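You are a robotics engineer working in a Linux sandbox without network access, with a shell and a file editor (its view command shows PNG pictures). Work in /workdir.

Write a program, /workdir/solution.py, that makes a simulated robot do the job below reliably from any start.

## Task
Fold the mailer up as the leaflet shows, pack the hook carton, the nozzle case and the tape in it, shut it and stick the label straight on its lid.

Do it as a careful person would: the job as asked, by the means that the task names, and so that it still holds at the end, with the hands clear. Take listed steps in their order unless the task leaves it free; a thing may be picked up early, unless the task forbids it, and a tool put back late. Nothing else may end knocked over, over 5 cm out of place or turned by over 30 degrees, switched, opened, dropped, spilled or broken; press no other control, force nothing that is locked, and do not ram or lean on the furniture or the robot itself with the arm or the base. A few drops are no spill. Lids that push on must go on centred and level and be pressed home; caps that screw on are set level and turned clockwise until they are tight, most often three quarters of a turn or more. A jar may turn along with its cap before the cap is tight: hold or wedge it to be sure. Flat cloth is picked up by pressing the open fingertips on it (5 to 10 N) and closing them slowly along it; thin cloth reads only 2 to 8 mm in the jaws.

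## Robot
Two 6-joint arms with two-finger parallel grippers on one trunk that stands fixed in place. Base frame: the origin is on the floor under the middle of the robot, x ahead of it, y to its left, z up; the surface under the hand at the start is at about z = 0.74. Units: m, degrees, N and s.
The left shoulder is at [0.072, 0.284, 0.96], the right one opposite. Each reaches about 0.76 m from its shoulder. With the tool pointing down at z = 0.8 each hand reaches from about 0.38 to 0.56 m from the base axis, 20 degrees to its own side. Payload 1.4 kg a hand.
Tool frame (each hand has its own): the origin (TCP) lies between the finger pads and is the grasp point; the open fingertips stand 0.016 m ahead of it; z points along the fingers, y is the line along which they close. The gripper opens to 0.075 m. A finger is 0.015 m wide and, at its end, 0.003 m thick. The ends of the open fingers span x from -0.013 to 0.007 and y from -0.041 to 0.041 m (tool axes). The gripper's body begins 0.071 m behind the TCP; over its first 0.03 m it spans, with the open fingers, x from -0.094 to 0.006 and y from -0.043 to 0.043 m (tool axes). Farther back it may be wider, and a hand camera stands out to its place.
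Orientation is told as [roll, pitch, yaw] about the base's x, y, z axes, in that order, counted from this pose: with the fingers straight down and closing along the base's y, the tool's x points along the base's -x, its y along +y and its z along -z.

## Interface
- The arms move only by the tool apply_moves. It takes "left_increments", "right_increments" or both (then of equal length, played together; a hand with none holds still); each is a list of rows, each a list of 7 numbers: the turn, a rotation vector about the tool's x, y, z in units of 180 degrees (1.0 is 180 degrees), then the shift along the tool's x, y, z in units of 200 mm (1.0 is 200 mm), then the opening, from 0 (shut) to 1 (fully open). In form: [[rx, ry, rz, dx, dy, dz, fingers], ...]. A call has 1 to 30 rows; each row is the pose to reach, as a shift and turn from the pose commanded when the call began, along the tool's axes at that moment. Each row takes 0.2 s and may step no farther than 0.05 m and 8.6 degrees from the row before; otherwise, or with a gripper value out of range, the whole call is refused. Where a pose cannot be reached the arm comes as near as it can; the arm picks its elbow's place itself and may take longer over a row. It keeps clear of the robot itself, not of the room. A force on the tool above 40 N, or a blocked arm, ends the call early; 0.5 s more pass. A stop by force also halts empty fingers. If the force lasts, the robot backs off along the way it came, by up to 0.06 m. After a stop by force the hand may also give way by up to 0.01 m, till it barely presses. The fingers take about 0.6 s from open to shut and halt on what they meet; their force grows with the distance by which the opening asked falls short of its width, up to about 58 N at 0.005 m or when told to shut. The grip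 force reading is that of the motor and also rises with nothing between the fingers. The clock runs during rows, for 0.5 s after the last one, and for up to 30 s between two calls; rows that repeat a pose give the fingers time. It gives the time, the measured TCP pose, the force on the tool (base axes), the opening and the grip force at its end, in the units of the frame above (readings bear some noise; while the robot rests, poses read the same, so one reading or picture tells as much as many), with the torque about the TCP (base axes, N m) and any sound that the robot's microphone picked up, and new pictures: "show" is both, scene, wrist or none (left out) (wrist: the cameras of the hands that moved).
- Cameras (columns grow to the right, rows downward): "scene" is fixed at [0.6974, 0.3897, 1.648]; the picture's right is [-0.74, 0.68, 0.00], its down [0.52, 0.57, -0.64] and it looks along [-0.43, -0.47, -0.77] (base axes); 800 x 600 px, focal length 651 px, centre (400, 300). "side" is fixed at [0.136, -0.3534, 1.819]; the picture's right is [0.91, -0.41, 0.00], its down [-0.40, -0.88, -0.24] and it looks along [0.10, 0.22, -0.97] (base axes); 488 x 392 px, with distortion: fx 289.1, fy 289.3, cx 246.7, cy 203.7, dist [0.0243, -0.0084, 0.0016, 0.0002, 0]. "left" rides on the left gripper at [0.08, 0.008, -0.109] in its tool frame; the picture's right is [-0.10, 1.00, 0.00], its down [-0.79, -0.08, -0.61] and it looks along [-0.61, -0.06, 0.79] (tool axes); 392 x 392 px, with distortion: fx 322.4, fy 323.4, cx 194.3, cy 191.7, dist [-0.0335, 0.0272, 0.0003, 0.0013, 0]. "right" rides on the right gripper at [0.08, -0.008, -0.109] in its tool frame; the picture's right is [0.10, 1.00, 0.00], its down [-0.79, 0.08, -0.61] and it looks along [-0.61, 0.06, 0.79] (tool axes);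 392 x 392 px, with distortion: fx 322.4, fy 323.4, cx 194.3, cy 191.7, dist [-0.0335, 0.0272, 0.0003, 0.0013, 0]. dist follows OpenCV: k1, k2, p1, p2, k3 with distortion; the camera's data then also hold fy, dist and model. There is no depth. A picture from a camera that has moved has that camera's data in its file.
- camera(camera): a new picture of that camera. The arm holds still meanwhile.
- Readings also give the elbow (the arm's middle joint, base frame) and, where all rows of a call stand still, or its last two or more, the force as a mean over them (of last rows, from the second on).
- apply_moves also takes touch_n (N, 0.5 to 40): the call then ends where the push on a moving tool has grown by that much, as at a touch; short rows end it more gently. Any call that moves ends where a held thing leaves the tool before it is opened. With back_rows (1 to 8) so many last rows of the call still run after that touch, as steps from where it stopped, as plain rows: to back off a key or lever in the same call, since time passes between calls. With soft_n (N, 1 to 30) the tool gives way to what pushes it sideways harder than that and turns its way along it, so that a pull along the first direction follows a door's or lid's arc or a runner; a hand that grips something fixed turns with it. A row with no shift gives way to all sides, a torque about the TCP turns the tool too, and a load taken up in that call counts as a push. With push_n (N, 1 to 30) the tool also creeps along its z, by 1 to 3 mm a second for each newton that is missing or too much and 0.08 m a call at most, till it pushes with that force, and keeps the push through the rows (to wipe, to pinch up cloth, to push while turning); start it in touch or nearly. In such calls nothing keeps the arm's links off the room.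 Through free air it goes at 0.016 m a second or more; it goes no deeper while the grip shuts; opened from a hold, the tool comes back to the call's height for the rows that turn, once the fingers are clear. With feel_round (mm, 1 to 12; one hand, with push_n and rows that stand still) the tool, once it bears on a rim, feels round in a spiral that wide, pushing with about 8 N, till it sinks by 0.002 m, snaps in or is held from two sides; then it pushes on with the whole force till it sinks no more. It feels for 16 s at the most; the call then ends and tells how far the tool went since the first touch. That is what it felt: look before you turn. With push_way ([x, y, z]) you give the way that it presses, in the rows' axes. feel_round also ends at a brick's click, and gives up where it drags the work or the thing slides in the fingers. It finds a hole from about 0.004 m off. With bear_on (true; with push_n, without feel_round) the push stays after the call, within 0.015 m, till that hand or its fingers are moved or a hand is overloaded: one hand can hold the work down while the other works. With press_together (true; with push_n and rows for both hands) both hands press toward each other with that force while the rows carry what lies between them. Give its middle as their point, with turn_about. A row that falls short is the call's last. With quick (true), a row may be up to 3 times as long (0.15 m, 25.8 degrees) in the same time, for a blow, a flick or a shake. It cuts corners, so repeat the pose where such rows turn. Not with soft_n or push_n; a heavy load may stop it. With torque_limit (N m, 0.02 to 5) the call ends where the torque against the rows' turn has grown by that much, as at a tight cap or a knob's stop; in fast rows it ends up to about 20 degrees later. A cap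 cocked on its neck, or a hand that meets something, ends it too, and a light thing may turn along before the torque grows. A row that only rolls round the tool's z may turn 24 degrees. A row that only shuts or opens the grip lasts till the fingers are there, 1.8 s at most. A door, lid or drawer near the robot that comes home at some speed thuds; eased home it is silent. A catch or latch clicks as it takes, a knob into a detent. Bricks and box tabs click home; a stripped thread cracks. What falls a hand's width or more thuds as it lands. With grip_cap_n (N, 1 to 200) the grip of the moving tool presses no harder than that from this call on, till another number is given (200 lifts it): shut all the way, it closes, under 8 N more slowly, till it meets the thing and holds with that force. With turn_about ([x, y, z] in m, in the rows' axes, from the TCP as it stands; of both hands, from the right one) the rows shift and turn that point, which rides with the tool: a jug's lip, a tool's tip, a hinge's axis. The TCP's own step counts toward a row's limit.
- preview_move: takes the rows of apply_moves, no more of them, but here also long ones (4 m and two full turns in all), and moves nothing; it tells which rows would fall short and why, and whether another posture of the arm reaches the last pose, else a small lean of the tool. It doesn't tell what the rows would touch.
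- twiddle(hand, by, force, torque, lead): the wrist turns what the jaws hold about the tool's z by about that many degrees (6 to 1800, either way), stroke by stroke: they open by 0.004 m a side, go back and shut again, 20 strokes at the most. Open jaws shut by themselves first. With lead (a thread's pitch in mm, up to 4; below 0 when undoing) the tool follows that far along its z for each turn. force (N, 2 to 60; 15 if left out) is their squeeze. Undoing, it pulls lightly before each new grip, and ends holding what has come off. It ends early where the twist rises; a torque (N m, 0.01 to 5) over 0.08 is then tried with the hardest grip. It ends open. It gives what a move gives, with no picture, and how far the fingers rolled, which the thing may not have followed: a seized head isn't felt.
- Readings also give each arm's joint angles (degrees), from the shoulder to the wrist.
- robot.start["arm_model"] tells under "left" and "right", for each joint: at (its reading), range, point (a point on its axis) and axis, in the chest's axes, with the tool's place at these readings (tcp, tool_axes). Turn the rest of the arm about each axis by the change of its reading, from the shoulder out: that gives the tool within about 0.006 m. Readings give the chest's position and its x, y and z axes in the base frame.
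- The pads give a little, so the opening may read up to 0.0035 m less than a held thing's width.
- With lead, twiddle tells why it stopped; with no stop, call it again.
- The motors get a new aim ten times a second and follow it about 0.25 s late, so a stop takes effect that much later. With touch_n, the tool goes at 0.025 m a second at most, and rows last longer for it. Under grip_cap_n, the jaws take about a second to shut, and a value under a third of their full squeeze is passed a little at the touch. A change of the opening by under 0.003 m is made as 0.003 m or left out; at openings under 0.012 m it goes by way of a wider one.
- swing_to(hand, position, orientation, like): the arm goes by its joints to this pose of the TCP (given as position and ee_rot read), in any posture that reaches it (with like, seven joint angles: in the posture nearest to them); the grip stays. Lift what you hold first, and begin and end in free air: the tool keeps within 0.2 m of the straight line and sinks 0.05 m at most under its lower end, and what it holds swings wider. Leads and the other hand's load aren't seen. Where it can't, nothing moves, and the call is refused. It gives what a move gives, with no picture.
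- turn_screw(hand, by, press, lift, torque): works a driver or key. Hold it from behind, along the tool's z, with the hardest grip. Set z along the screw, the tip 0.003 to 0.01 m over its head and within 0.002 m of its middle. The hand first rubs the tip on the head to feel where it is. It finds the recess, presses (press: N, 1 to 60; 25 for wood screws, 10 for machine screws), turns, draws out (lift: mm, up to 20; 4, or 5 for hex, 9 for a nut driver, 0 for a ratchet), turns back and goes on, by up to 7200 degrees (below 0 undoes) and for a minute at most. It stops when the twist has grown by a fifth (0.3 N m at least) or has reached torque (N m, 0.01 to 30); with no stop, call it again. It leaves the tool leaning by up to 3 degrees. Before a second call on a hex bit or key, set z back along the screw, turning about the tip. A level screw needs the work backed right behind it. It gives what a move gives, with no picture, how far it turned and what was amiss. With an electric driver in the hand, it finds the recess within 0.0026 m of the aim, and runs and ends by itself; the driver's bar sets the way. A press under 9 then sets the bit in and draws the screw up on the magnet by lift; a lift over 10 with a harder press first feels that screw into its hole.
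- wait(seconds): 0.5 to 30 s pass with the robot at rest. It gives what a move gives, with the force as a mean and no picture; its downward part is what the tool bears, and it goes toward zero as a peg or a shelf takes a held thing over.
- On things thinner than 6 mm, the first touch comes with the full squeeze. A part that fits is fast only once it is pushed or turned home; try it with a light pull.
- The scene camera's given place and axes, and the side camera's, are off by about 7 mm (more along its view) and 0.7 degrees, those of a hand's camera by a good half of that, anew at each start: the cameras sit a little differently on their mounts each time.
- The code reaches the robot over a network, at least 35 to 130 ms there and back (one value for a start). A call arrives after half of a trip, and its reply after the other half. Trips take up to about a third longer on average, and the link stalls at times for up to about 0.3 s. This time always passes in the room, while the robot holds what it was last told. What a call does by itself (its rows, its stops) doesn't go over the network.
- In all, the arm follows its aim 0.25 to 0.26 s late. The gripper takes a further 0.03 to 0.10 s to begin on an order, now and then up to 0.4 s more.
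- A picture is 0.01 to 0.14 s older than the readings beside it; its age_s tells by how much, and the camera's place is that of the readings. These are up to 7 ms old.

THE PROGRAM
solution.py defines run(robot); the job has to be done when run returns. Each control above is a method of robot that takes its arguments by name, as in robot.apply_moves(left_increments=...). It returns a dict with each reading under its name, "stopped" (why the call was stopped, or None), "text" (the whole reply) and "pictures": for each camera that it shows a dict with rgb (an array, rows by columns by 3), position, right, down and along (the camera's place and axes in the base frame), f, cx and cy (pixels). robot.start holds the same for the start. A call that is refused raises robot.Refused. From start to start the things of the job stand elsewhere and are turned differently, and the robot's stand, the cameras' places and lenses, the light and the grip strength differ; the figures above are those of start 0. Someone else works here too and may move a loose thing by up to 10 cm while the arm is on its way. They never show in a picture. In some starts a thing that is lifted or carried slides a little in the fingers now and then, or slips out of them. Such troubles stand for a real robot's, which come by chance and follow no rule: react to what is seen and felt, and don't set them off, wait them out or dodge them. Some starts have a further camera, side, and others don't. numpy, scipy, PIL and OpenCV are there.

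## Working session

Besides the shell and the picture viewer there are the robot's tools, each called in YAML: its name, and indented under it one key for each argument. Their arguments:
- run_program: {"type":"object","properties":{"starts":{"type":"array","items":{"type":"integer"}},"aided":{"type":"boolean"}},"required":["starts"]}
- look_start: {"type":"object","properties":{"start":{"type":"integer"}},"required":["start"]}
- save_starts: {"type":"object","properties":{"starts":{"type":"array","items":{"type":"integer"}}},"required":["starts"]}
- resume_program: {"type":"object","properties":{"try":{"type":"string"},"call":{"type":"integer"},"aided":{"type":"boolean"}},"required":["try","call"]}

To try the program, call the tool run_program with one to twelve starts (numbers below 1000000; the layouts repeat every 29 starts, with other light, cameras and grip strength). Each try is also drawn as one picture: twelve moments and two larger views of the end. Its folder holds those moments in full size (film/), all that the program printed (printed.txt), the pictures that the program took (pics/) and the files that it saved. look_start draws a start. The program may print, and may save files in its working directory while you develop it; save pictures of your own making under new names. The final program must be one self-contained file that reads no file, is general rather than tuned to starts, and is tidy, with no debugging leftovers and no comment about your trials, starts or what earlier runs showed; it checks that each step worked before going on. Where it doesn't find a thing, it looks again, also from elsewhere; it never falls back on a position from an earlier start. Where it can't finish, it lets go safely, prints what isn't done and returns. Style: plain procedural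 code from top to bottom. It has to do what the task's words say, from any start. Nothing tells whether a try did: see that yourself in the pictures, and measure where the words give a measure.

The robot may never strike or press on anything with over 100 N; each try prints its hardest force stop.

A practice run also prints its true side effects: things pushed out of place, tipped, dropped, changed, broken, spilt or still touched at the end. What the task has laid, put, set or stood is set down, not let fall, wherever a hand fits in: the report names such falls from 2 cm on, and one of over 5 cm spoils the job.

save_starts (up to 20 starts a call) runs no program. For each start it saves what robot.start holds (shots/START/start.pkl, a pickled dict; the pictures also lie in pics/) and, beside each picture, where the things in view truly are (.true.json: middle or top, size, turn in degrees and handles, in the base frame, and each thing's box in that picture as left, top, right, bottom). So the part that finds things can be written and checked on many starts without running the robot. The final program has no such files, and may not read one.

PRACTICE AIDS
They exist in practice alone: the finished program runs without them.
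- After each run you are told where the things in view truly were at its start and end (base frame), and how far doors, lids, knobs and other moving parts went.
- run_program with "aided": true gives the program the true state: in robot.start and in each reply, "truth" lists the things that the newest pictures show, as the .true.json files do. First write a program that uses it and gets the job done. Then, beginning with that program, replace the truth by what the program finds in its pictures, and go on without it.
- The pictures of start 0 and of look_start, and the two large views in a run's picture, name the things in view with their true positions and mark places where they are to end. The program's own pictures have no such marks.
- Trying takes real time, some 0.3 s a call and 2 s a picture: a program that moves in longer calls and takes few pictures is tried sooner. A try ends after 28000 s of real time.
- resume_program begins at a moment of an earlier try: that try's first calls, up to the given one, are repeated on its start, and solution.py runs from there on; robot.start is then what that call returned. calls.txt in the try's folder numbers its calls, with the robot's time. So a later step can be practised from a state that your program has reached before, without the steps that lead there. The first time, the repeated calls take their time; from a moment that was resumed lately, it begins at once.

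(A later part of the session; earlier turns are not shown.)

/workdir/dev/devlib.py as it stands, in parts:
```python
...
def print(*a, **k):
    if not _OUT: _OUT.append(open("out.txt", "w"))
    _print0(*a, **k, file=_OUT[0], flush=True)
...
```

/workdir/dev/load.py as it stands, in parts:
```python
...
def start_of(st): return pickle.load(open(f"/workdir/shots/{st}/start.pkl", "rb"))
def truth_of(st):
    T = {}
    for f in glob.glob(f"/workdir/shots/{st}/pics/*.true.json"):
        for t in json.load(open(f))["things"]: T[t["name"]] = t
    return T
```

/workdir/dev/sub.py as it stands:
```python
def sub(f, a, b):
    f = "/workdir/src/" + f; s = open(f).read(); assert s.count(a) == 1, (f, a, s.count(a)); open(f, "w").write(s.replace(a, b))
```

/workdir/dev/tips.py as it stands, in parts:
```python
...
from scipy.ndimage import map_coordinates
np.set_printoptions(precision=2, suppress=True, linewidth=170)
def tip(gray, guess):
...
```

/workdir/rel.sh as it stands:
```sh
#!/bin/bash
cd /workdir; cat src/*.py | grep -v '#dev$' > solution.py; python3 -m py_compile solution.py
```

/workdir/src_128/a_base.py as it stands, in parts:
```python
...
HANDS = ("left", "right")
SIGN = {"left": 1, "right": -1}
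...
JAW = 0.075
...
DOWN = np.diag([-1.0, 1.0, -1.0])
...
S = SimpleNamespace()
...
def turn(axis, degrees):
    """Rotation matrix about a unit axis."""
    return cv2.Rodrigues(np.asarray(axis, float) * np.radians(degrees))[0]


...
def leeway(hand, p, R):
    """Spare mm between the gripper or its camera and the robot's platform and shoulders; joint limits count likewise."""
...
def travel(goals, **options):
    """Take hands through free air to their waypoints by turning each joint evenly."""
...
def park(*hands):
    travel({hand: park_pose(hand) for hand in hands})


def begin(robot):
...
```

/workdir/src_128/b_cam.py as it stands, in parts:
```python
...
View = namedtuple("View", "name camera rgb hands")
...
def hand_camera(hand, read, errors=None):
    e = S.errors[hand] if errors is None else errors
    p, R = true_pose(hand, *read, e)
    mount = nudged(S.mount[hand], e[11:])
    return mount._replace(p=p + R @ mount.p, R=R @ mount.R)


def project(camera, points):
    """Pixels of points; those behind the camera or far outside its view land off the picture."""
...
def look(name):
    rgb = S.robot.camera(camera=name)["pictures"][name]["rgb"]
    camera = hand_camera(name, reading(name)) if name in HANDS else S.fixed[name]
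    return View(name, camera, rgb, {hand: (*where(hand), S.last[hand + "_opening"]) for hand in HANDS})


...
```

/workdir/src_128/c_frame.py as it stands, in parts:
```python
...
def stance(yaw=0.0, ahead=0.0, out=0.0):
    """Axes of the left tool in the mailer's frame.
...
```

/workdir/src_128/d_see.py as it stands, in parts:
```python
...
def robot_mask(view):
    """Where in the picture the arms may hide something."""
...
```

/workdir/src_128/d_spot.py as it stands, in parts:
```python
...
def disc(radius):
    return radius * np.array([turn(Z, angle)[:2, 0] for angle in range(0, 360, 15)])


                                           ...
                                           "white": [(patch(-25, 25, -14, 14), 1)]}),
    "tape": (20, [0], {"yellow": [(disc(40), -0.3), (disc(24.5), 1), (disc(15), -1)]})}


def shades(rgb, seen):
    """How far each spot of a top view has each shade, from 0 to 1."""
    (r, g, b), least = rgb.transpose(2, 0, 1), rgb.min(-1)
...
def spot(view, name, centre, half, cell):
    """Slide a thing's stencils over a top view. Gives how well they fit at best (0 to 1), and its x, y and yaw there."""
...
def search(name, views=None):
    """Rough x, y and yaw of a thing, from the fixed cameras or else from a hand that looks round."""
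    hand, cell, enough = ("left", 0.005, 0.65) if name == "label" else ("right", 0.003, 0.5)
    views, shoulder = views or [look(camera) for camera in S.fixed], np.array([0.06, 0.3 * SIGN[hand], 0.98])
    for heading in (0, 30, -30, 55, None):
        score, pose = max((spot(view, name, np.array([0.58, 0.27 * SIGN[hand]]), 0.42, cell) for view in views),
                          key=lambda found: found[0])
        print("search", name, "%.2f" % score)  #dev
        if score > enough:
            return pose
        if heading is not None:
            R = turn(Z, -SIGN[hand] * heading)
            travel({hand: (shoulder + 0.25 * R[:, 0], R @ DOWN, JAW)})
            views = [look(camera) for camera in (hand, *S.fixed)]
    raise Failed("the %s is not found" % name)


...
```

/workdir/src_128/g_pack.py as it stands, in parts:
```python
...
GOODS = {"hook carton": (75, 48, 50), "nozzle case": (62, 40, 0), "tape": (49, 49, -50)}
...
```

```bash
cd /workdir && cat dev/devlib.py dev/e4.py dev/e6.py dev/show.py dev/load.py dev/pr.sh; ls runs | tail -15; cat runs/128_start67/printed.txt; ls runs/128_start67/pics
```

```text
# ---------------------------------------------------------------- dev only
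import pickle, time, os
np.set_printoptions(precision=1, suppress=True, linewidth=200)
LOG = []
_print0 = print; _OUT = []
def print(*a, **k):
    if not _OUT: _OUT.append(open("out.txt", "w"))
    _print0(*a, **k, file=_OUT[0], flush=True)
_T0 = time.time()
_look0 = look
def look(name):
    r = S.robot.camera(camera=name)
    v = View(name, hand_camera(name, reading(name)) if name in HANDS else S.fixed[name], r["pictures"][name]["rgb"], {h: (*where(h), S.last[h + "_opening"]) for h in HANDS})
    S.truth = r.get("truth")
    LOG.append(dict(tag=getattr(S, "tag", ""), name=name, cam=tuple(v.camera), rgb=v.rgb, truth=S.truth, t=S.last["t"], hands={h: (*where(h), S.last[h + "_opening"]) for h in HANDS}, pose=getattr(S, "pose", None), folds=dict(getattr(S, "folds", {}))))
    return v
def dump():
    pickle.dump(LOG, open("log.pkl", "wb"))
class Counting:
    def __init__(self, robot, n=0): self.r = robot; self.n = n; self.start = robot.start
    def __getattr__(self, k):
        f = getattr(self.r, k)
        if k == "Refused": return f
        def g(**kw):
            self.n += 1
            return f(**kw)
        return g
def checkpoint(name):
    d = {k: v for k, v in vars(S).items() if k != "robot"}
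    d["last"] = {k: v for k, v in d["last"].items() if k != "pictures"}
    d["fixed"] = {k: tuple(v) for k, v in S.fixed.items()}; d["mount"] = {k: tuple(v) for k, v in S.mount.items()}
    d["calls"] = S.robot.n
    pickle.dump(d, open(f"ck_{name}.pkl", "wb"))
    print("CK", name, "call", S.robot.n, "t", S.last["t"], "wall %.0f" % (time.time() - _T0))
def restore(robot, path):
    vars(S).update(pickle.load(open(path, "rb")))
    S.fixed = {k: Camera(*v) for k, v in S.fixed.items()}; S.mount = {k: Camera(*v) for k, v in S.mount.items()}
    S.robot = Counting(robot, S.calls); S.heard = []
def local(p):
    o, A = frame_of(S.pose)
    return A.T @ (p - o) * 1000
def rep(tag, *hands):
    o, A = frame_of(S.pose)
    for h in hands or HANDS:
        p, R = where(h); pa, Ra = aim(h)
        print(tag, h[0], "tip", local(p + R @ TIP), "lag", A.T @ (p + R @ TIP - pa - Ra @ TIP) * 1000, "rot", A.T @ turn_of(R @ Ra.T), "F", A.T @ S.last[h + "_ft_force"], "op %.1f" % (S.last[h + "_opening"] * 1000), S.last["stopped"] or "", *[l for l in S.last["text"].split("\n") if "reach" in l or "sound" in l or "click" in l])
def angles(tag, *cams):
    S.tag = tag; T = {}
    for c in cams or ("scene",):
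        look(c)
        T.update({t["name"]: t for t in S.truth or []})
    m = T.get("mailer")
    short = lambda n: "".join(w[0] for w in n.split()[1:]).upper()
    print(tag, "TRUE", m and (np.round(np.array(m["centre"]) * 1000), m["yaw"] + 90, m["tilt"]), " ".join("%s=%.0f" % (short(n), t["now"]) for n, t in sorted(T.items()) if "now" in t and abs(t["now"]) > 1))
    return T
def tell(tag, *hands):
    T = {t["name"]: t for t in S.last.get("truth") or []}
    m = T.get("mailer")
    short = lambda n: "".join(w[0] for w in n.split()[1:]).upper()
    print(tag, "t%.0f" % S.last["t"], m and ((local(np.array(m["centre"]))[:2]), "%.0f" % (m["yaw"] + 90 - S.pose[2]), m["tilt"]), " ".join("%s=%.0f" % (short(n), t["now"]) for n, t in sorted(T.items()) if "now" in t and abs(t["now"]) > 1))
    for h in hands: rep("   ", h)
    return T
_move0 = move
def move(ways, **kw):
    for h, way in ways.items():
        r = [round(room(h, *read_pose(h, *w[:2]))) for w in way]
        if min(r) < 3: print("ROOM", h, r)
    ok = _move0(ways, **kw)
    if not ok:
        print("SHORT", S.stopped, [l for l in S.last["text"].split("\n") if "reach" in l])
        S.shorts = getattr(S, "shorts", 0) + 1
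        if S.shorts > 5: raise Failed("too many stops")
    return ok
_send0 = send
def send(rows, **kw):
    r = _send0(rows, **kw)
    if r: print("STOP", r[:70])
    for l in S.last["text"].split("\n"):
        if any(k in l for k in ("sound", "click", "heard", "thud")): print("SOUND", l)
    return r
FULL = {"front": "front wall", "back": "back wall", "lid": "lid", "flap": "tuck flap"}
for _h in HANDS: FULL.update({_h + " front ear": _h + " front ear", _h + " back ear": _h + " back ear", _h + " wing": _h + " lid wing", _h + " outer": _h + " outer wall", _h + " top": _h + " wall top", _h + " inner": _h + " inner wall"})
def preview(hand, stops):
    p0, R0 = S.command[hand]; rows = []
    for st in stops:
        p, R, op = at(hand, *st); p, R = read_pose(hand, p, R)
        rows.append([*(turn_of(R0.T @ R) / 180), *(R0.T @ (p - p0) / 0.2), op / JAW])
    return S.robot.preview_move(**{hand + "_increments": rows})

def peek(tag, cam, *hands):
    S.tag = tag; look(cam)
    short = lambda n: "".join(w[0] for w in n.split()[1:]).upper()
    print(tag, " ".join("%s=%.1f" % (short(t["name"]), t["now"]) for t in sorted(S.truth or [], key=lambda t: t["name"]) if "now" in t and abs(t["now"]) > 2))
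    for h in hands: rep("    ", h)
import sys
SH = {k: "".join(w[0] for w in k.split()).upper() if " " in k else k for k in FULL}
def recent(n=4): return {t["name"]: t for e in LOG[-n:] for t in e["truth"] or []}
def truth_pose(T):
    A, B, yaws = [], [], []
    for k, uv in (("front", (-54, 0)), ("back", (54, 0)), ("left outer", (0, 93.3)), ("right outer", (0, -93.3))):
        if "mailer " + FULL[k] in T: A.append(uv); B.append(np.array(T["mailer " + FULL[k]]["pivot"][:2]) * 1000)
    if "mailer" in T: A.append((0, 0)); B.append(np.array(T["mailer"]["centre"][:2]) * 1000); yaws.append((T["mailer"]["yaw"] + 180) % 180 - 90)
    for k in ("front", "back", "lid", "flap"):
        if "mailer " + FULL[k] in T: a = np.array(T["mailer " + FULL[k]]["axis"]); a = a * np.sign(a[1]); yaws.append(np.degrees(np.arctan2(-a[0], a[1])))
    if not A and "mailer lid" in T and getattr(S, "folds", {}).get("back", 0) > 87: A.append((54, 0)); B.append(np.array(T["mailer lid"]["pivot"][:2]) * 1000)
    if not A or not yaws: return None
    yaw = np.mean(yaws); return np.r_[(np.array(B) - np.array(A) @ turn(Z, yaw)[:2, :2].T).mean(0) / 1000, yaw]
def gauged(p, yaw):
    m, g = S.anchor, S.gauge
    return np.r_[m[:2] + g[:2] + turn(Z, g[2])[:2, :2] @ (np.array(p[:2]) - m[:2]), yaw + g[2]]
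_locate0 = locate
def locate(*hands, **kw):
    f = sys._getframe(1); S.tag = "%s:%d" % (f.f_code.co_name, f.f_lineno - f.f_code.co_firstlineno)
    before, old = S.pose, dict(S.folds)
    try: return _locate0(*hands, **kw)
    finally:
        n = len(S.fixed) + 2; T = recent(n); tp = truth_pose(T)
        for e in LOG[-n:]: e["worked"] = dict(kw.get("worked", ())); e["fit"] = S.state; e["locked"] = set(S.locked)
        err = "" if tp is None or not hasattr(S, "gauge") else (S.pose - gauged(tp, tp[2])) * [1000, 1000, 1]
        tr = {k: T["mailer " + n]["now"] for k, n in FULL.items() if "mailer " + n in T}
        show = [k for k in HINGES if k in kw.get("worked", ()) or abs(S.folds[k] - old[k]) > 3 or k in tr and abs(tr[k] - S.folds[k]) > 4]
        d = turn(Z, -before[2])[:2, :2] @ (S.pose - before)[:2] * 1000
        print(S.tag, "c%d t%.0f" % (S.robot.n, S.last["t"]), "(%.0f %.0f %.0f)" % (*S.pose[:2] * 1000, S.pose[2]), "moved %.0f %.0f %.0f" % (*d, S.pose[2] - before[2]), "err", err, "tilt %.1f" % np.hypot(*S.state[3:5]), "sh %.2f" % S.share,
              " ".join("%s=%.0f%s" % (SH[k], S.folds[k], "/%.0f" % tr[k] if k in tr else "") for k in show))
def judge(name, place):
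    t = recent(1).get(name)
    if t: e = place - gauged(t["centre"], t["yaw"] + (90 if name == "label" else 0)); print("  spot error", e[:2] * 1000, "%.0f" % ((e[2] + 90) % 180 - 90))
def show_items():
    T = recent(); m = truth_pose(T); line = ""
    for n in GOODS:
        if n in T and m is not None:
            t = T[n]; q = turn(Z, -m[2]) @ (np.array(t["centre"]) - [*m[:2], TABLE]) * 1000
            if abs(q[1]) < 120: line += " %s %.0f %.0f %.0f y%.0f t%.0f" % (n[:4], *q, (t["yaw"] - m[2] + 90) % 180 - 90, t["tilt"])
    print("  items", line)
def lab(tag, *cams):
    S.tag = tag
    for c in cams: look(c)
    T = recent(len(cams) or 1); t = T.get("label"); f = T.get("mailer lid")
    if t and f and np.hypot(*(np.array(t["centre"]) - f["pivot"])[:2]) < 0.12:
        a = np.array(f["axis"]) * np.sign(f["axis"][1]); yw = np.degrees(np.arctan2(-a[0], a[1]))
        d = turn(Z, -yw) @ (np.array(t["centre"]) - f["pivot"]) * 1000 + [54, 0, 0]
        print(tag, "TRUE label", d, "yaw %.0f" % (t["yaw"] + 90 - yw), "tilt", t["tilt"], "z", (np.array(t["foot_top_z"]) - TABLE) * 1000, "lid", f["now"])
    else: print(tag, t and (t["centre"], t["yaw"], t["tilt"], t["foot_top_z"]))
def first(robot):
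    begin(Counting(robot)); find_mailer(); S.tag = "start"
    tp = truth_pose(recent(len(S.fixed)))
    if tp is not None: S.anchor, S.gauge = tp, S.pose - tp; print("gauge", S.gauge * [1000, 1000, 1], "pose", S.pose * [1000, 1000, 1])
def chain(robot, begin_at=0, stop_at=99, ck=None):
    try:
        if ck: restore(robot, ck)
        else: first(robot); checkpoint("0")
        for i, stage in list(enumerate(STAGES))[begin_at:stop_at]:
            stage(); checkpoint(str(i + 1)); _print0(i + 1, S.robot.n, end="; ")
    except Failed as e: print("FAILED", e); _print0("FAILED", e)
    except Exception:
        import traceback; print(traceback.format_exc()); _print0("ERROR", traceback.format_exc()[-300:])
    finally: dump()
STAGES = [raise_walls, prepare_sides, lock_sides, pack, crease_lid, close, label]
def revive(robot, run, ck, tag, calls):
    """State of an earlier try just after the locate with this tag."""
    restore(robot, "/workdir/runs/%s/ck_%s.pkl" % (run, ck)); S.robot.n = calls
    e = [e for e in pickle.load(open("/workdir/runs/%s/log.pkl" % run, "rb")) if e["tag"] == tag][-1]
    S.last = robot.start if "left_position" in robot.start else robot.wait(seconds=0.5)
    S.pose = e["pose"]; p, R, op = at("left", *VIEWPOINTS["side"])
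    S.command = {"left": read_pose("left", p, R), "right": reading("right")}; S.opening = {"left": op, "right": 0}
    st = e["fit"]; S.pose, S.folds, S.locked = np.r_[st[:2] / 1000, st[5]], dict(zip(HINGES, st[6:])), e["locked"]
def run(robot):
    chain(robot)
def run(robot):
    if int(robot.start["right_position"][0] * 1e4) % 3 == 0: robot.start["pictures"].pop("side", None); print("NO SIDE")
    chain(robot)
import sys, pickle, cv2, numpy as np, glob
run = (glob.glob(f"/workdir/runs/{sys.argv[1]}") + sorted(glob.glob(f"/workdir/runs/{sys.argv[1]}_*")))[0]
L = pickle.load(open(run + "/log.pkl", "rb"))
if len(sys.argv) == 2:
    print([(i, e["tag"], e["name"]) for i, e in enumerate(L)]); sys.exit()
idx = eval("list(" + sys.argv[2] + ")") if sys.argv[2] != "all" else range(len(L))
size = int(sys.argv[3]) if len(sys.argv) > 3 else 392
cols = int(sys.argv[4]) if len(sys.argv) > 4 else 4
sys.path.insert(0, "/workdir/dev"); exec(open("/workdir/dev/load.py").read())
ims = []
for i in idx:
    e = L[i]; im = e["rgb"][..., ::-1]
    if e["name"] in ("scene", "side"):
        cam = Camera(*e["cam"]); c = np.array([e["pose"][0] + 0.02, e["pose"][1], 0.8]); q = project(cam, c)
        r = cam.focal[0] * 0.22 / np.linalg.norm(c - cam.p)
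        M = np.array([[size / 2 / r, 0, size / 2 - q[0] * size / 2 / r], [0, size / 2 / r, size / 2 - q[1] * size / 2 / r]])
        im = cv2.warpAffine(im, M, (size, size), flags=cv2.INTER_CUBIC)
    else: im = cv2.resize(im[::-1, ::-1], (size, size), interpolation=cv2.INTER_CUBIC)
    im = np.ascontiguousarray(im); cv2.putText(im, f"{i % len(L)} {e['tag']} {e['name']}", (3, 14), 0, 0.5, (0, 0, 255), 1); ims.append(im)
while len(ims) % cols and len(ims) > cols: ims.append(ims[0] * 0)
cv2.imwrite("/workdir/v/a.png", np.vstack([np.hstack(ims[i:i + cols]) for i in range(0, len(ims), cols)]))
import glob
exec("".join(open(f).read() for f in sorted(glob.glob("/workdir/src/*.py"))))
import pickle, json, sys, time
np.set_printoptions(precision=1, suppress=True, linewidth=200)
def start_of(st): return pickle.load(open(f"/workdir/shots/{st}/start.pkl", "rb"))
def truth_of(st):
    T = {}
    for f in glob.glob(f"/workdir/shots/{st}/pics/*.true.json"):
        for t in json.load(open(f))["things"]: T[t["name"]] = t
    return T
#!/bin/bash
d=$(ls -d /workdir/runs/${1} /workdir/runs/${1}_* 2>/dev/null | tail -1)
grep -v "^ *grip " $d/out.txt | sed 's/LIW=[0-9.]* //; s/RIW=[0-9.]* //; s/LWT=[0-9.]* //; s/RWT=[0-9.]* *//; s/LOW=[0-9.]* //; s/ROW=[0-9.]* *//; s/[LR][FB]E=90[.0?]* //g; s/[LR]O=90?* //g; s/[LR]T=8[01]?* //g; s/[LR]I=9[89]?* //g; s/  */ /g' | cut -c1-140
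125_start35
126_start35
127_start35
128_start44
128_start45
128_start46
128_start47
128_start48
128_start49
128_start51
128_start52
128_start53
128_start67
128_start69
128_start72
FAILED the nozzle case is not found
000_left.json
000_left.png
000_right.json
000_right.png
000_scene.json
000_scene.png
000_side.json
000_side.png
002_scene.json
002_scene.png
004_right.json
004_right.png
005_scene.json
005_scene.png
007_right.json
007_right.png
008_scene.json
008_scene.png
010_right.json
010_right.png
011_scene.json
011_scene.png
013_right.json
013_right.png
014_scene.json
014_scene.png
016_right.json
016_right.png
017_scene.json
017_scene.png
```

```bash
cd /workdir && cat runs/128_start67/out.txt; python3 - <<'E'
import cv2,numpy as np
d='runs/128_start67/pics/'
a=[cv2.imread(d+f) for f in ('004_right.png','007_right.png','010_right.png','013_right.png','016_right.png','000_right.png')]
top=np.vstack([np.hstack(a[:3]),np.hstack(a[3:])])
s=cv2.imread(d+'002_scene.png'); s=cv2.resize(s,(1045,784))
cv2.imwrite('v/a.png',np.hstack([top,s]))
E
```

```text
NO SIDE
blank 0.84 [455. -60.   6.]
search hook carton 0.00
search hook carton 0.76
search nozzle case 0.04
search nozzle case 0.44
search nozzle case 0.03
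search nozzle case 0.04
search nozzle case 0.22
FAILED the nozzle case is not found
```

View /workdir/v/a.png

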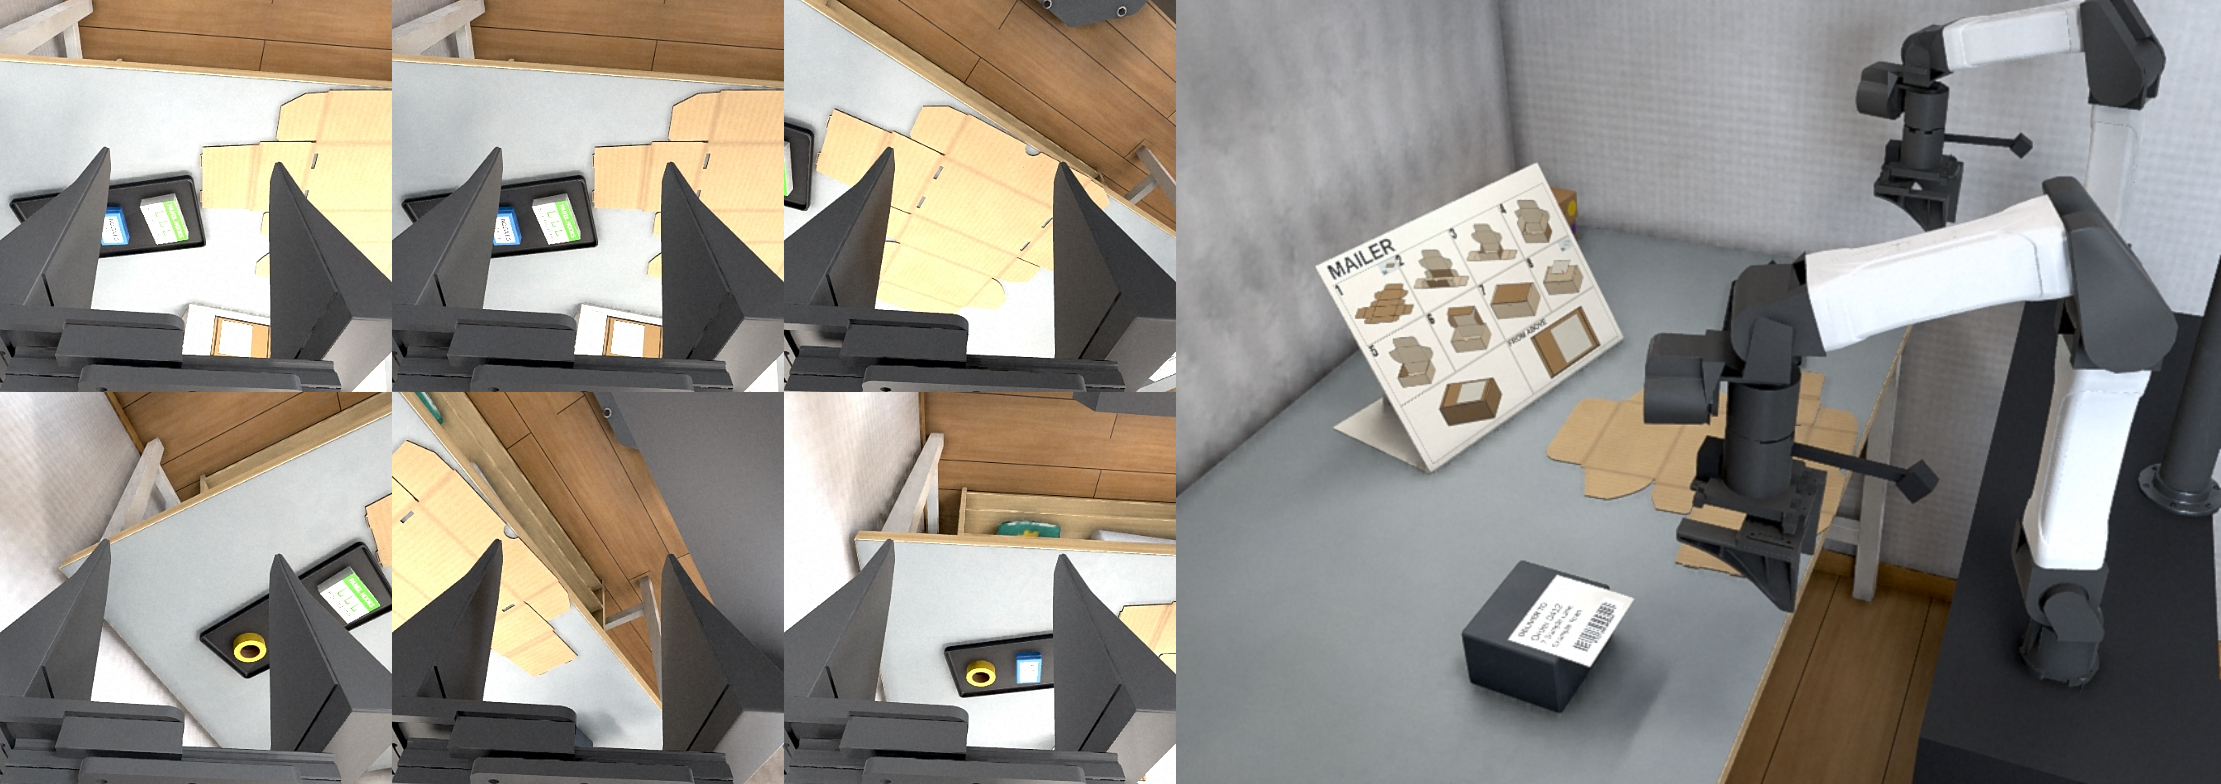

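```bash
cd /workdir && cat > dev/t40.py <<'E'
exec(open("/workdir/dev/load.py").read())
class R0: pass
r = R0(); r.start = start_of(0); begin(r)
T = {st: truth_of(st) for st in range(29)}
def clear(hand, p, R, t, half, z):
    cam = hand_camera(hand, (p, R))
    v = View(hand, cam, np.zeros((392, 392, 3), np.uint8), {hand: (p, R, JAW)})
    m = robot_mask(v)
    pts = np.array([[t[0] + half * np.cos(a), t[1] + half * np.sin(a), z] for a in np.radians(np.arange(0, 360, 20))] + [[t[0], t[1], z]])
    q = project(cam, pts)
    if (q < 0).any() or (q > 391).any(): return False
    return not m[np.int32(q[:, 1]), np.int32(q[:, 0])].any()
for hand, names, half, z in (("right", list(GOODS), 0.045, 0.76), ("left", ["label"], 0.07, 0.815)):
    P = np.array([T[st][n]["centre"][:2] for st in range(29) for n in names if n in T[st]])
    print(hand, len(P), "x", P[:, 0].min(), P[:, 0].max(), "y", P[:, 1].min(), P[:, 1].max())
    sh = np.array([0.06, 0.3 * SIGN[hand], 0.98])
    rng = np.random.default_rng(0)
    Q = np.vstack([P + rng.normal(0, 0.012, P.shape) for _ in range(3)])
    W = np.vstack([P + 0.1 * np.sqrt(rng.random((len(P), 1))) * np.c_[np.cos(a := rng.random(len(P)) * 6.28), np.sin(a)] for _ in range(3)])
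    res = {}
    for rad in (0.25, 0.32):
      for lean in (0, 15, 25, 35):
        for heading in (-30, -15, 0, 15, 30, 45, 60):
            R = turn(Z, -SIGN[hand] * heading)
            p, A = sh + rad * R[:, 0], R @ stance(0, lean)
            lw = leeway(hand, p, A)
            if lw > 10: res[rad, lean, heading] = np.array([clear(hand, p, A, t, half, z) for t in np.vstack([Q, W])])
    got = np.zeros(len(Q) + len(W), bool)
    for k in range(8):
        best = max(res, key=lambda key: (got | res[key]).sum()); got |= res[best]
        print(best, "%.2f %.2f" % (got[:len(Q)].mean(), got[len(Q):].mean()))
E
python3 dev/t40.py
```

```text
right 87 x 0.223 0.688 y -0.547 -0.217
(0.25, 25, -15) 0.62 0.60
(0.25, 0, -30) 0.81 0.79
(0.25, 15, 0) 0.90 0.89
(0.25, 0, 15) 0.92 0.91
(0.25, 15, -30) 0.93 0.93
(0.25, 0, -15) 0.93 0.93
(0.25, 15, 15) 0.93 0.94
(0.25, 0, -30) 0.93 0.94
left 29 x 0.286 0.538 y 0.241 0.471
(0.25, 25, -15) 0.25 0.30
(0.25, 35, 0) 0.36 0.46
(0.25, 15, -15) 0.47 0.53
(0.25, 15, 0) 0.52 0.61
(0.25, 25, -30) 0.56 0.66
(0.25, 0, 0) 0.63 0.67
(0.25, 0, -15) 0.68 0.69
(0.25, 25, 0) 0.74 0.70
```

```bash
cd /workdir && python3 - <<'E'
s=open('dev/t40.py').read()
s=s.replace("for rad in (0.25, 0.32):","for rad, up in [(a, b) for a in (0.25,) for b in (0, 0.05, 0.1)]:").replace("(-30, -15, 0, 15, 30, 45, 60)","(-60, -45, -30, -15, 0, 15, 30, 45)").replace("(0, 15, 25, 35)","(-10, 0, 15, 25, 35)").replace("sh + rad * R[:, 0]","sh + rad * R[:, 0] + up * Z").replace("res[rad, lean, heading]","res[rad, up, lean, heading]").replace("0.07, 0.815","0.06, 0.815")
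s+="    print('missed', np.round(Q[~got[:len(Q)]], 2).tolist())\n"
s=s.replace("precision=1","precision=2")
open('dev/t40.py','w').write(s)
E
python3 dev/t40.py
```

```text
right 87 x 0.223 0.688 y -0.547 -0.217
(0.25, 0.05, 15, -15) 0.69 0.62
(0.25, 0, 0, 0) 0.87 0.81
(0.25, 0, 0, -30) 0.92 0.89
(0.25, 0.05, 15, 0) 0.92 0.92
(0.25, 0, 15, -60) 0.93 0.93
(0.25, 0, 0, -60) 0.94 0.93
(0.25, 0, 0, -15) 0.94 0.94
(0.25, 0, 15, 15) 0.94 0.94
missed [[0.29, -0.29], [0.29, -0.37], [0.28, -0.4], [0.27, -0.42], [0.3, -0.34], [0.3, -0.3], [0.27, -0.33], [0.25, -0.45], [0.27, -0.38], [0.3, -0.33], [0.29, -0.3], [0.26, -0.35], [0.26, -0.44], [0.28, -0.37], [0.28, -0.33]]
left 29 x 0.286 0.538 y 0.241 0.471
(0.25, 0.05, 15, -15) 0.41 0.44
(0.25, 0.05, 25, -15) 0.55 0.57
(0.25, 0, 0, -15) 0.70 0.63
(0.25, 0, 15, 15) 0.74 0.76
(0.25, 0, 0, 0) 0.80 0.79
(0.25, 0, 0, -30) 0.83 0.83
(0.25, 0, 15, -30) 0.86 0.84
(0.25, 0, 0, 15) 0.86 0.86
missed [[0.28, 0.35], [0.31, 0.33], [0.31, 0.38], [0.31, 0.29], [0.35, 0.39], [0.37, 0.28], [0.28, 0.35], [0.28, 0.44], [0.42, 0.25], [0.32, 0.28], [0.33, 0.4], [0.34, 0.39]]
```

```bash
cd /workdir && cat > dev/t40.py <<'E'
exec(open("/workdir/dev/load.py").read())
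class R0: pass
r = R0(); r.start = start_of(0); begin(r)
T = {st: truth_of(st) for st in range(29)}
def clear(hand, p, R, Q, half, z):
    cam = hand_camera(hand, (p, R))
    v = View(hand, cam, np.zeros((392, 392, 3), np.uint8), {hand: (p, R, JAW)})
    m = robot_mask(v)
    ring = np.array([[half * np.cos(a), half * np.sin(a), z] for a in np.radians(np.arange(0, 360, 20))] + [[0, 0, z]])
    q = project(cam, np.c_[Q, 0 * Q[:, 0]][:, None] + ring)
    ok = ((q >= 0) & (q <= 391)).all((1, 2)); q = np.clip(q, 0, 391).astype(int)
    return ok & ~m[q[..., 1], q[..., 0]].any(1)
res = {}
for hand, names, half, z in (("right", list(GOODS), 0.04, 0.76), ("left", ["label"], 0.06, 0.815)):
    P = np.array([T[st][n]["centre"][:2] for st in range(29) for n in names if n in T[st]])
    rng = np.random.default_rng(0); n = 300 // len(P)
    Q = np.vstack([P + rng.normal(0, 0.012, P.shape) for _ in range(n)] + [P + 0.1 * np.sqrt(rng.random((len(P), 1))) * np.c_[np.cos(a := rng.random(len(P)) * 6.28), np.sin(a)] for _ in range(n)])
    s = SIGN[hand]; sh = np.array([0.06, 0.3 * s, 1.0])
    for lean in (-15, 0, 15, 25):
        for heading in (-45, -30, -15, 0, 15, 30):
          for yaw in (-90, -60, -30, 0, 30, 60, 90):
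            R = turn(Z, -s * heading)
            p, A = sh + 0.25 * R[:, 0], R @ stance(s * yaw, lean)
            if leeway(hand, p, A) > 10: res.setdefault((heading, lean, yaw), {})[hand] = clear(hand, p, A, Q, half, z)
res = {k: v for k, v in res.items() if len(v) == 2}
print(len(res))
for only0 in (True, False):
  got = {h: 0 for h in HANDS}; cnt = {h: 0 for h in HANDS}
  for k in range(9):
    best = max((key for key in res if not only0 or key[2] == 0), key=lambda key: sum((got[h] | res[key][h]).mean() * (2 if h == "right" else 1) for h in HANDS))
    got = {h: got[h] | res[best][h] for h in HANDS}
    print(best, *["%.2f" % got[h].mean() for h in HANDS])
  print()
E
python3 dev/t40.py
```

```text
126
(-15, 25, 0) 0.38 0.64
(-15, 0, 0) 0.59 0.86
(-15, 15, 0) 0.68 0.90
(0, 25, 0) 0.75 0.92
(-30, 0, 0) 0.79 0.93
(0, 0, 0) 0.83 0.93
(15, 15, 0) 0.85 0.93
(-45, 0, 0) 0.85 0.94
(-45, 15, 0) 0.85 0.94

(-30, 25, -90) 0.43 0.66
(-15, 0, 0) 0.66 0.86
(-30, 15, -60) 0.75 0.95
(-30, 0, -90) 0.87 0.96
(-45, 0, -90) 0.91 0.98
(-15, 25, 0) 0.93 0.98
(-30, 0, 60) 0.94 1.00
(0, 0, -90) 0.96 1.00
(-15, 0, -60) 0.98 1.00
```

```bash
cd /workdir && cat dev/sub.py && python3 - <<'E'
import sys; sys.path.insert(0,'dev')
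from sub import sub
sub('d_spot.py','''    "tape": (20, [0], {"yellow": [(disc(40), -0.3), (disc(24.5), 1), (disc(15), -1)]})}
''','''    "tape": (20, [0], {"yellow": [(disc(40), -0.3), (disc(24.5), 1), (disc(15), -1)]})}
# The arm's heading inward and the hand's yaw and lean for looking round; each view has a part behind the fingers.
LOOK_ROUND = [(-15, 0, 25), (-15, 0, 0), (15, 0, 15), (45, 0, 0), (0, -90, 0), (-30, -90, 25), (-30, -60, 15),
              (-30, -90, 0), (-30, 60, 0)]
''')
sub('d_spot.py','''    views, shoulder = views or [look(camera) for camera in S.fixed], np.array([0.06, 0.3 * SIGN[hand], 0.98])
    for heading in (0, 30, -30, 55, None):
        score, pose = max((spot(view, name, np.array([0.58, 0.27 * SIGN[hand]]), 0.42, cell) for view in views),
                          key=lambda found: found[0])
        print("search", name, "%.2f" % score)  #dev
        if score > enough:
            return pose
        if heading is not None:
            R = turn(Z, -SIGN[hand] * heading)
            travel({hand: (shoulder + 0.25 * R[:, 0], R @ DOWN, JAW)})
            views = [look(camera) for camera in (hand, *S.fixed)]
''','''    s = SIGN[hand]
    for sight in [None] + LOOK_ROUND:
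        if sight:
            R = turn(Z, -s * sight[0])
            travel({hand: ([0.06, 0.3 * s, 1.0] + 0.25 * R[:, 0], R @ stance(s * sight[1], sight[2]), JAW)})
            views = [look(camera) for camera in (hand, *S.fixed)]
        views = views or [look(camera) for camera in S.fixed]
        score, pose = max((spot(view, name, np.array([0.58, 0.27 * s]), 0.42, cell) for view in views),
                          key=lambda found: found[0])
        print("search", name, "%.2f" % score)  #dev
        if score > enough:
            if sight:
                park(hand)
            return pose
''')
E
grep -n "" runs/128_start47/out.txt | sed -n '/CK 3/,/CK 4/p' | cut -c1-170; echo; grep -n "" runs/128_start51/out.txt | sed -n '/CK 3/,/CK 4/p' | cut -c1-170
```

```text
def sub(f, a, b):
    f = "/workdir/src/" + f; s = open(f).read(); assert s.count(a) == 1, (f, a, s.count(a)); open(f, "w").write(s.replace(a, b))
65:CK 3 call 369 t 502.3 wall 1384
66:search hook carton 0.81
67:close look 0.87 [ 1. -2.  0.]
68:  spot error [-0.2 -0. ] 1
69:gripped 32 False r tip [ -32.4 -300.9    9.5] lag [-0.8  1.  -0.5] rot [-0.1  0.2  0.1] F [-0.3  0.1  0.1] op 47.1 
70:STOP stopped in row 2 (right hand): the held thing left the tool; the comma
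71:pack:6 c385 t528 (389 -6 0) moved -0 -0 0 err [ 0.1 -0.2  0.4] tilt 0.2 sh 0.94 
72:packed hook carton 0.03 [-80.4 -81.6]
73:search hook carton 0.80
74:close look 0.57 [-4.  0. -5.]
75:  spot error [-2.3  4.9] -5
76:gripped 32 False r tip [ -48.2 -237.8   12.2] lag [-0.5 -1.   2.2] rot [ 0.   0.5 -0.6] F [ 0.8 -2.1  7.4] op 47.1 
77:down r tip [ 9.8 51.1 16.2] lag [3.2 1.1 3.2] rot [ 0.1 -0.6 -0. ] F [-0.5 -0.7  3.8] op 47.1 
78:pack:6 c406 t566 (395 -2 -1) moved 6 4 -1 err [-0.2  1.6  0.4] tilt 0.2 sh 0.94 
79:packed hook carton 0.81 [ 9.3 48.1]
80:  items  hook 8 50 11 y3 t0
81:search nozzle case 0.80
82:close look 0.83 [-1. -2.  0.]
83:  spot error [-0.2 -1.9] 1
84:gripped 32 False r tip [  48.3 -300.1    9.4] lag [ 0.6 -0.2 -0.6] rot [-0.2  0.1 -0.1] F [ 1.5 -1.   0.8] op 39.6 
85:down r tip [ 7.  -0.1 13.9] lag [ 0.4 -0.1  0.9] rot [-0.2  0.   0.1] F [0.9 0.9 0. ] op 39.6 
86:pack:6 c427 t602 (395 -0 -1) moved 0 2 -0 err [-0.4  1.3  0.2] tilt 0.2 sh 0.95 
87:packed nozzle case 0.83 [ 8.  -1.9]
88:  items  hook 7 51 11 y2 t0 nozz 6 -1 11 y0 t0
89:search tape 0.80
90:close look 0.81 [-3. -3.  0.]
91:  spot error [-4.2 -0.7] 85
92:gripped 32 False r tip [ 129.  -294.4    9.9] lag [ 0.7  0.1 -0.1] rot [-0.   0.1 -0.1] F [-1.3 -0.   2.1] op 48.0 
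93:down r tip [  8.  -52.9  14.9] lag [ 1.4 -2.9  1.9] rot [-0.8 -0.2 -0.1] F [-2.1 -1.4  3.4] op 48.0 
94:pack:6 c448 t632 (394 -3 -0) moved -1 -3 1 err [-0.5  0.5  0.4] tilt 0.2 sh 0.94 
95:packed tape 0.45 [  8.3 -52. ]
96:  items  hook 6 51 11 y2 t0 nozz 5 6 11 y2 t0 tape 7 -52 11 y-86 t0
97:CK 4 call 449 t 635.3 wall 1601

60:CK 3 call 387 t 498.1 wall 1407
61:search hook carton 0.86
62:close look 0.90 [-2. -4.  0.]
63:  spot error [-3.2 -4.7] -2
64:gripped 32 False r tip [ 250.2 -252.5    9.6] lag [ 0.6  0.  -0.4] rot [ 0.1  0.3 -0.2] F [2.2 0.9 0. ] op 47.0 
65:down r tip [ 6.3 50.  13.7] lag [-0.3 -0.   0.7] rot [-0.2  0.6  0.1] F [-0.4 -0.8  1.5] op 47.0 
66:pack:6 c409 t529 (391 41 -1) moved -1 1 -0 err [-0.6  0.2 -0.6] tilt 0.2 sh 0.97 
67:packed hook carton 0.83 [11.1 50.2]
68:  items  hook 12 48 11 y1 t0
69:search nozzle case 0.81
70:close look 0.92 [ 0. -4.  0.]
71:  spot error [-0.9 -5. ] -2
72:gripped 32 False r tip [ 205.8 -316.6   10.6] lag [ 0.5 -0.8  0.6] rot [-0.2 -0.1 -0.2] F [4.4 0.3 1.4] op 39.5 
73:STOP stopped in row 7 (right hand): the held thing left the tool; the comma
74:pack:6 c428 t558 (390 41 -1) moved -0 0 -0 err [-1.   0.3 -0.6] tilt 0.2 sh 0.97 
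75:packed nozzle case 0.83 [-14.   -2.3]
76:  items  hook 12 48 11 y1 t0 nozz -14 -3 11 y0 t0
77:search tape 0.65
78:close look 0.85 [-4. -3.  0.]
79:  spot error [-7.5 -2.4] 42
80:gripped 32 False r tip [ 148.1 -372.1   11.6] lag [-0.6 -0.6  1.6] rot [0.  0.1 0. ] F [-0.8 -1.   1.5] op 47.6 
81:down r tip [  7.  -52.   16.5] lag [ 0.4 -2.   3.5] rot [-0.5 -0.1 -0. ] F [-2.7 -0.8  7.6] op 47.3 
82:pack:6 c451 t589 (389 38 -0) moved -1 -3 1 err [-1.1 -0.1 -0.4] tilt 0.2 sh 0.98 
83:packed tape 0.75 [  8.1 -50. ]
84:  items  hook 11 52 11 y2 t0 nozz -15 6 11 y4 t0 tape 7 -51 11 y-42 t0
85:CK 4 call 452 t 592.7 wall 1567
```

```bash
cd /workdir && ./rel.sh && (python3 -m pyflakes solution.py 2>&1 | head -20); python3 - <<'E'
import ast,builtins,re
src=open('/workdir/solution.py').read(); t=ast.parse(src)
defined=set(dir(builtins))
for n in ast.walk(t):
    if isinstance(n,(ast.FunctionDef,ast.ClassDef)): defined.add(n.name)
    if isinstance(n,ast.Name) and isinstance(n.ctx,ast.Store): defined.add(n.id)
    if isinstance(n,ast.arg): defined.add(n.arg)
    if isinstance(n,ast.alias): defined.add(n.asname or n.name)
    if isinstance(n,ast.ExceptHandler) and n.name: defined.add(n.name)
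used={n.id for n in ast.walk(t) if isinstance(n,ast.Name) and isinstance(n.ctx,ast.Load)}
print("undefined",used-defined)
top=[n.name for n in t.body if isinstance(n,ast.FunctionDef)]+[x.id for n in t.body if isinstance(n,ast.Assign) for tg in n.targets for x in ast.walk(tg) if isinstance(x,ast.Name)]
print("unused",[n for n in top if n not in used])
st={n.attr for n in ast.walk(t) if isinstance(n,ast.Attribute) and getattr(n.value,'id','')=='S' and isinstance(n.ctx,ast.Store)}
ld={n.attr for n in ast.walk(t) if isinstance(n,ast.Attribute) and getattr(n.value,'id','')=='S' and isinstance(n.ctx,ast.Load)}
print(st-ld, ld-st, len(src.split('\n')), max(map(len,src.split('\n'))))
print([ (i+1) for i,l in enumerate(src.split('\n')) if l.startswith('# -----') and src.split('\n')[i-2:i]!=['','']])
E
grep -h "CK 0" runs/128_*/out.txt
```

```text
python3.13: No module named pyflakes
undefined set()
unused ['run', 'OTHER']
set() set() 1915 135
[503, 613]
CK 0 call 153 t 169.5 wall 336
CK 0 call 95 t 107.8 wall 214
CK 0 call 102 t 119.7 wall 218
CK 0 call 94 t 113.1 wall 207
CK 0 call 142 t 163.0 wall 284
CK 0 call 83 t 100.2 wall 181
CK 0 call 83 t 96.0 wall 180
CK 0 call 31 t 39.2 wall 66
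CK 0 call 135 t 157.1 wall 292
CK 0 call 105 t 116.8 wall 231
CK 0 call 67 t 77.3 wall 150
```

```bash
cd /workdir && grep -n "OTHER" dev/devlib.py dev/e[456].py src/*.py; sed -i '/^OTHER = /d' src/a_base.py && sed -i '1i\\n' src/c_frame.py src/d_model.py && head -4 src/c_frame.py | cat -A | cut -c1-60 && ./rel.sh && cp -r src src_129
```

```text
src/a_base.py:19:OTHER = {"left": "right", "right": "left"}
$
$
# ----------------------------------------------------------
$
```

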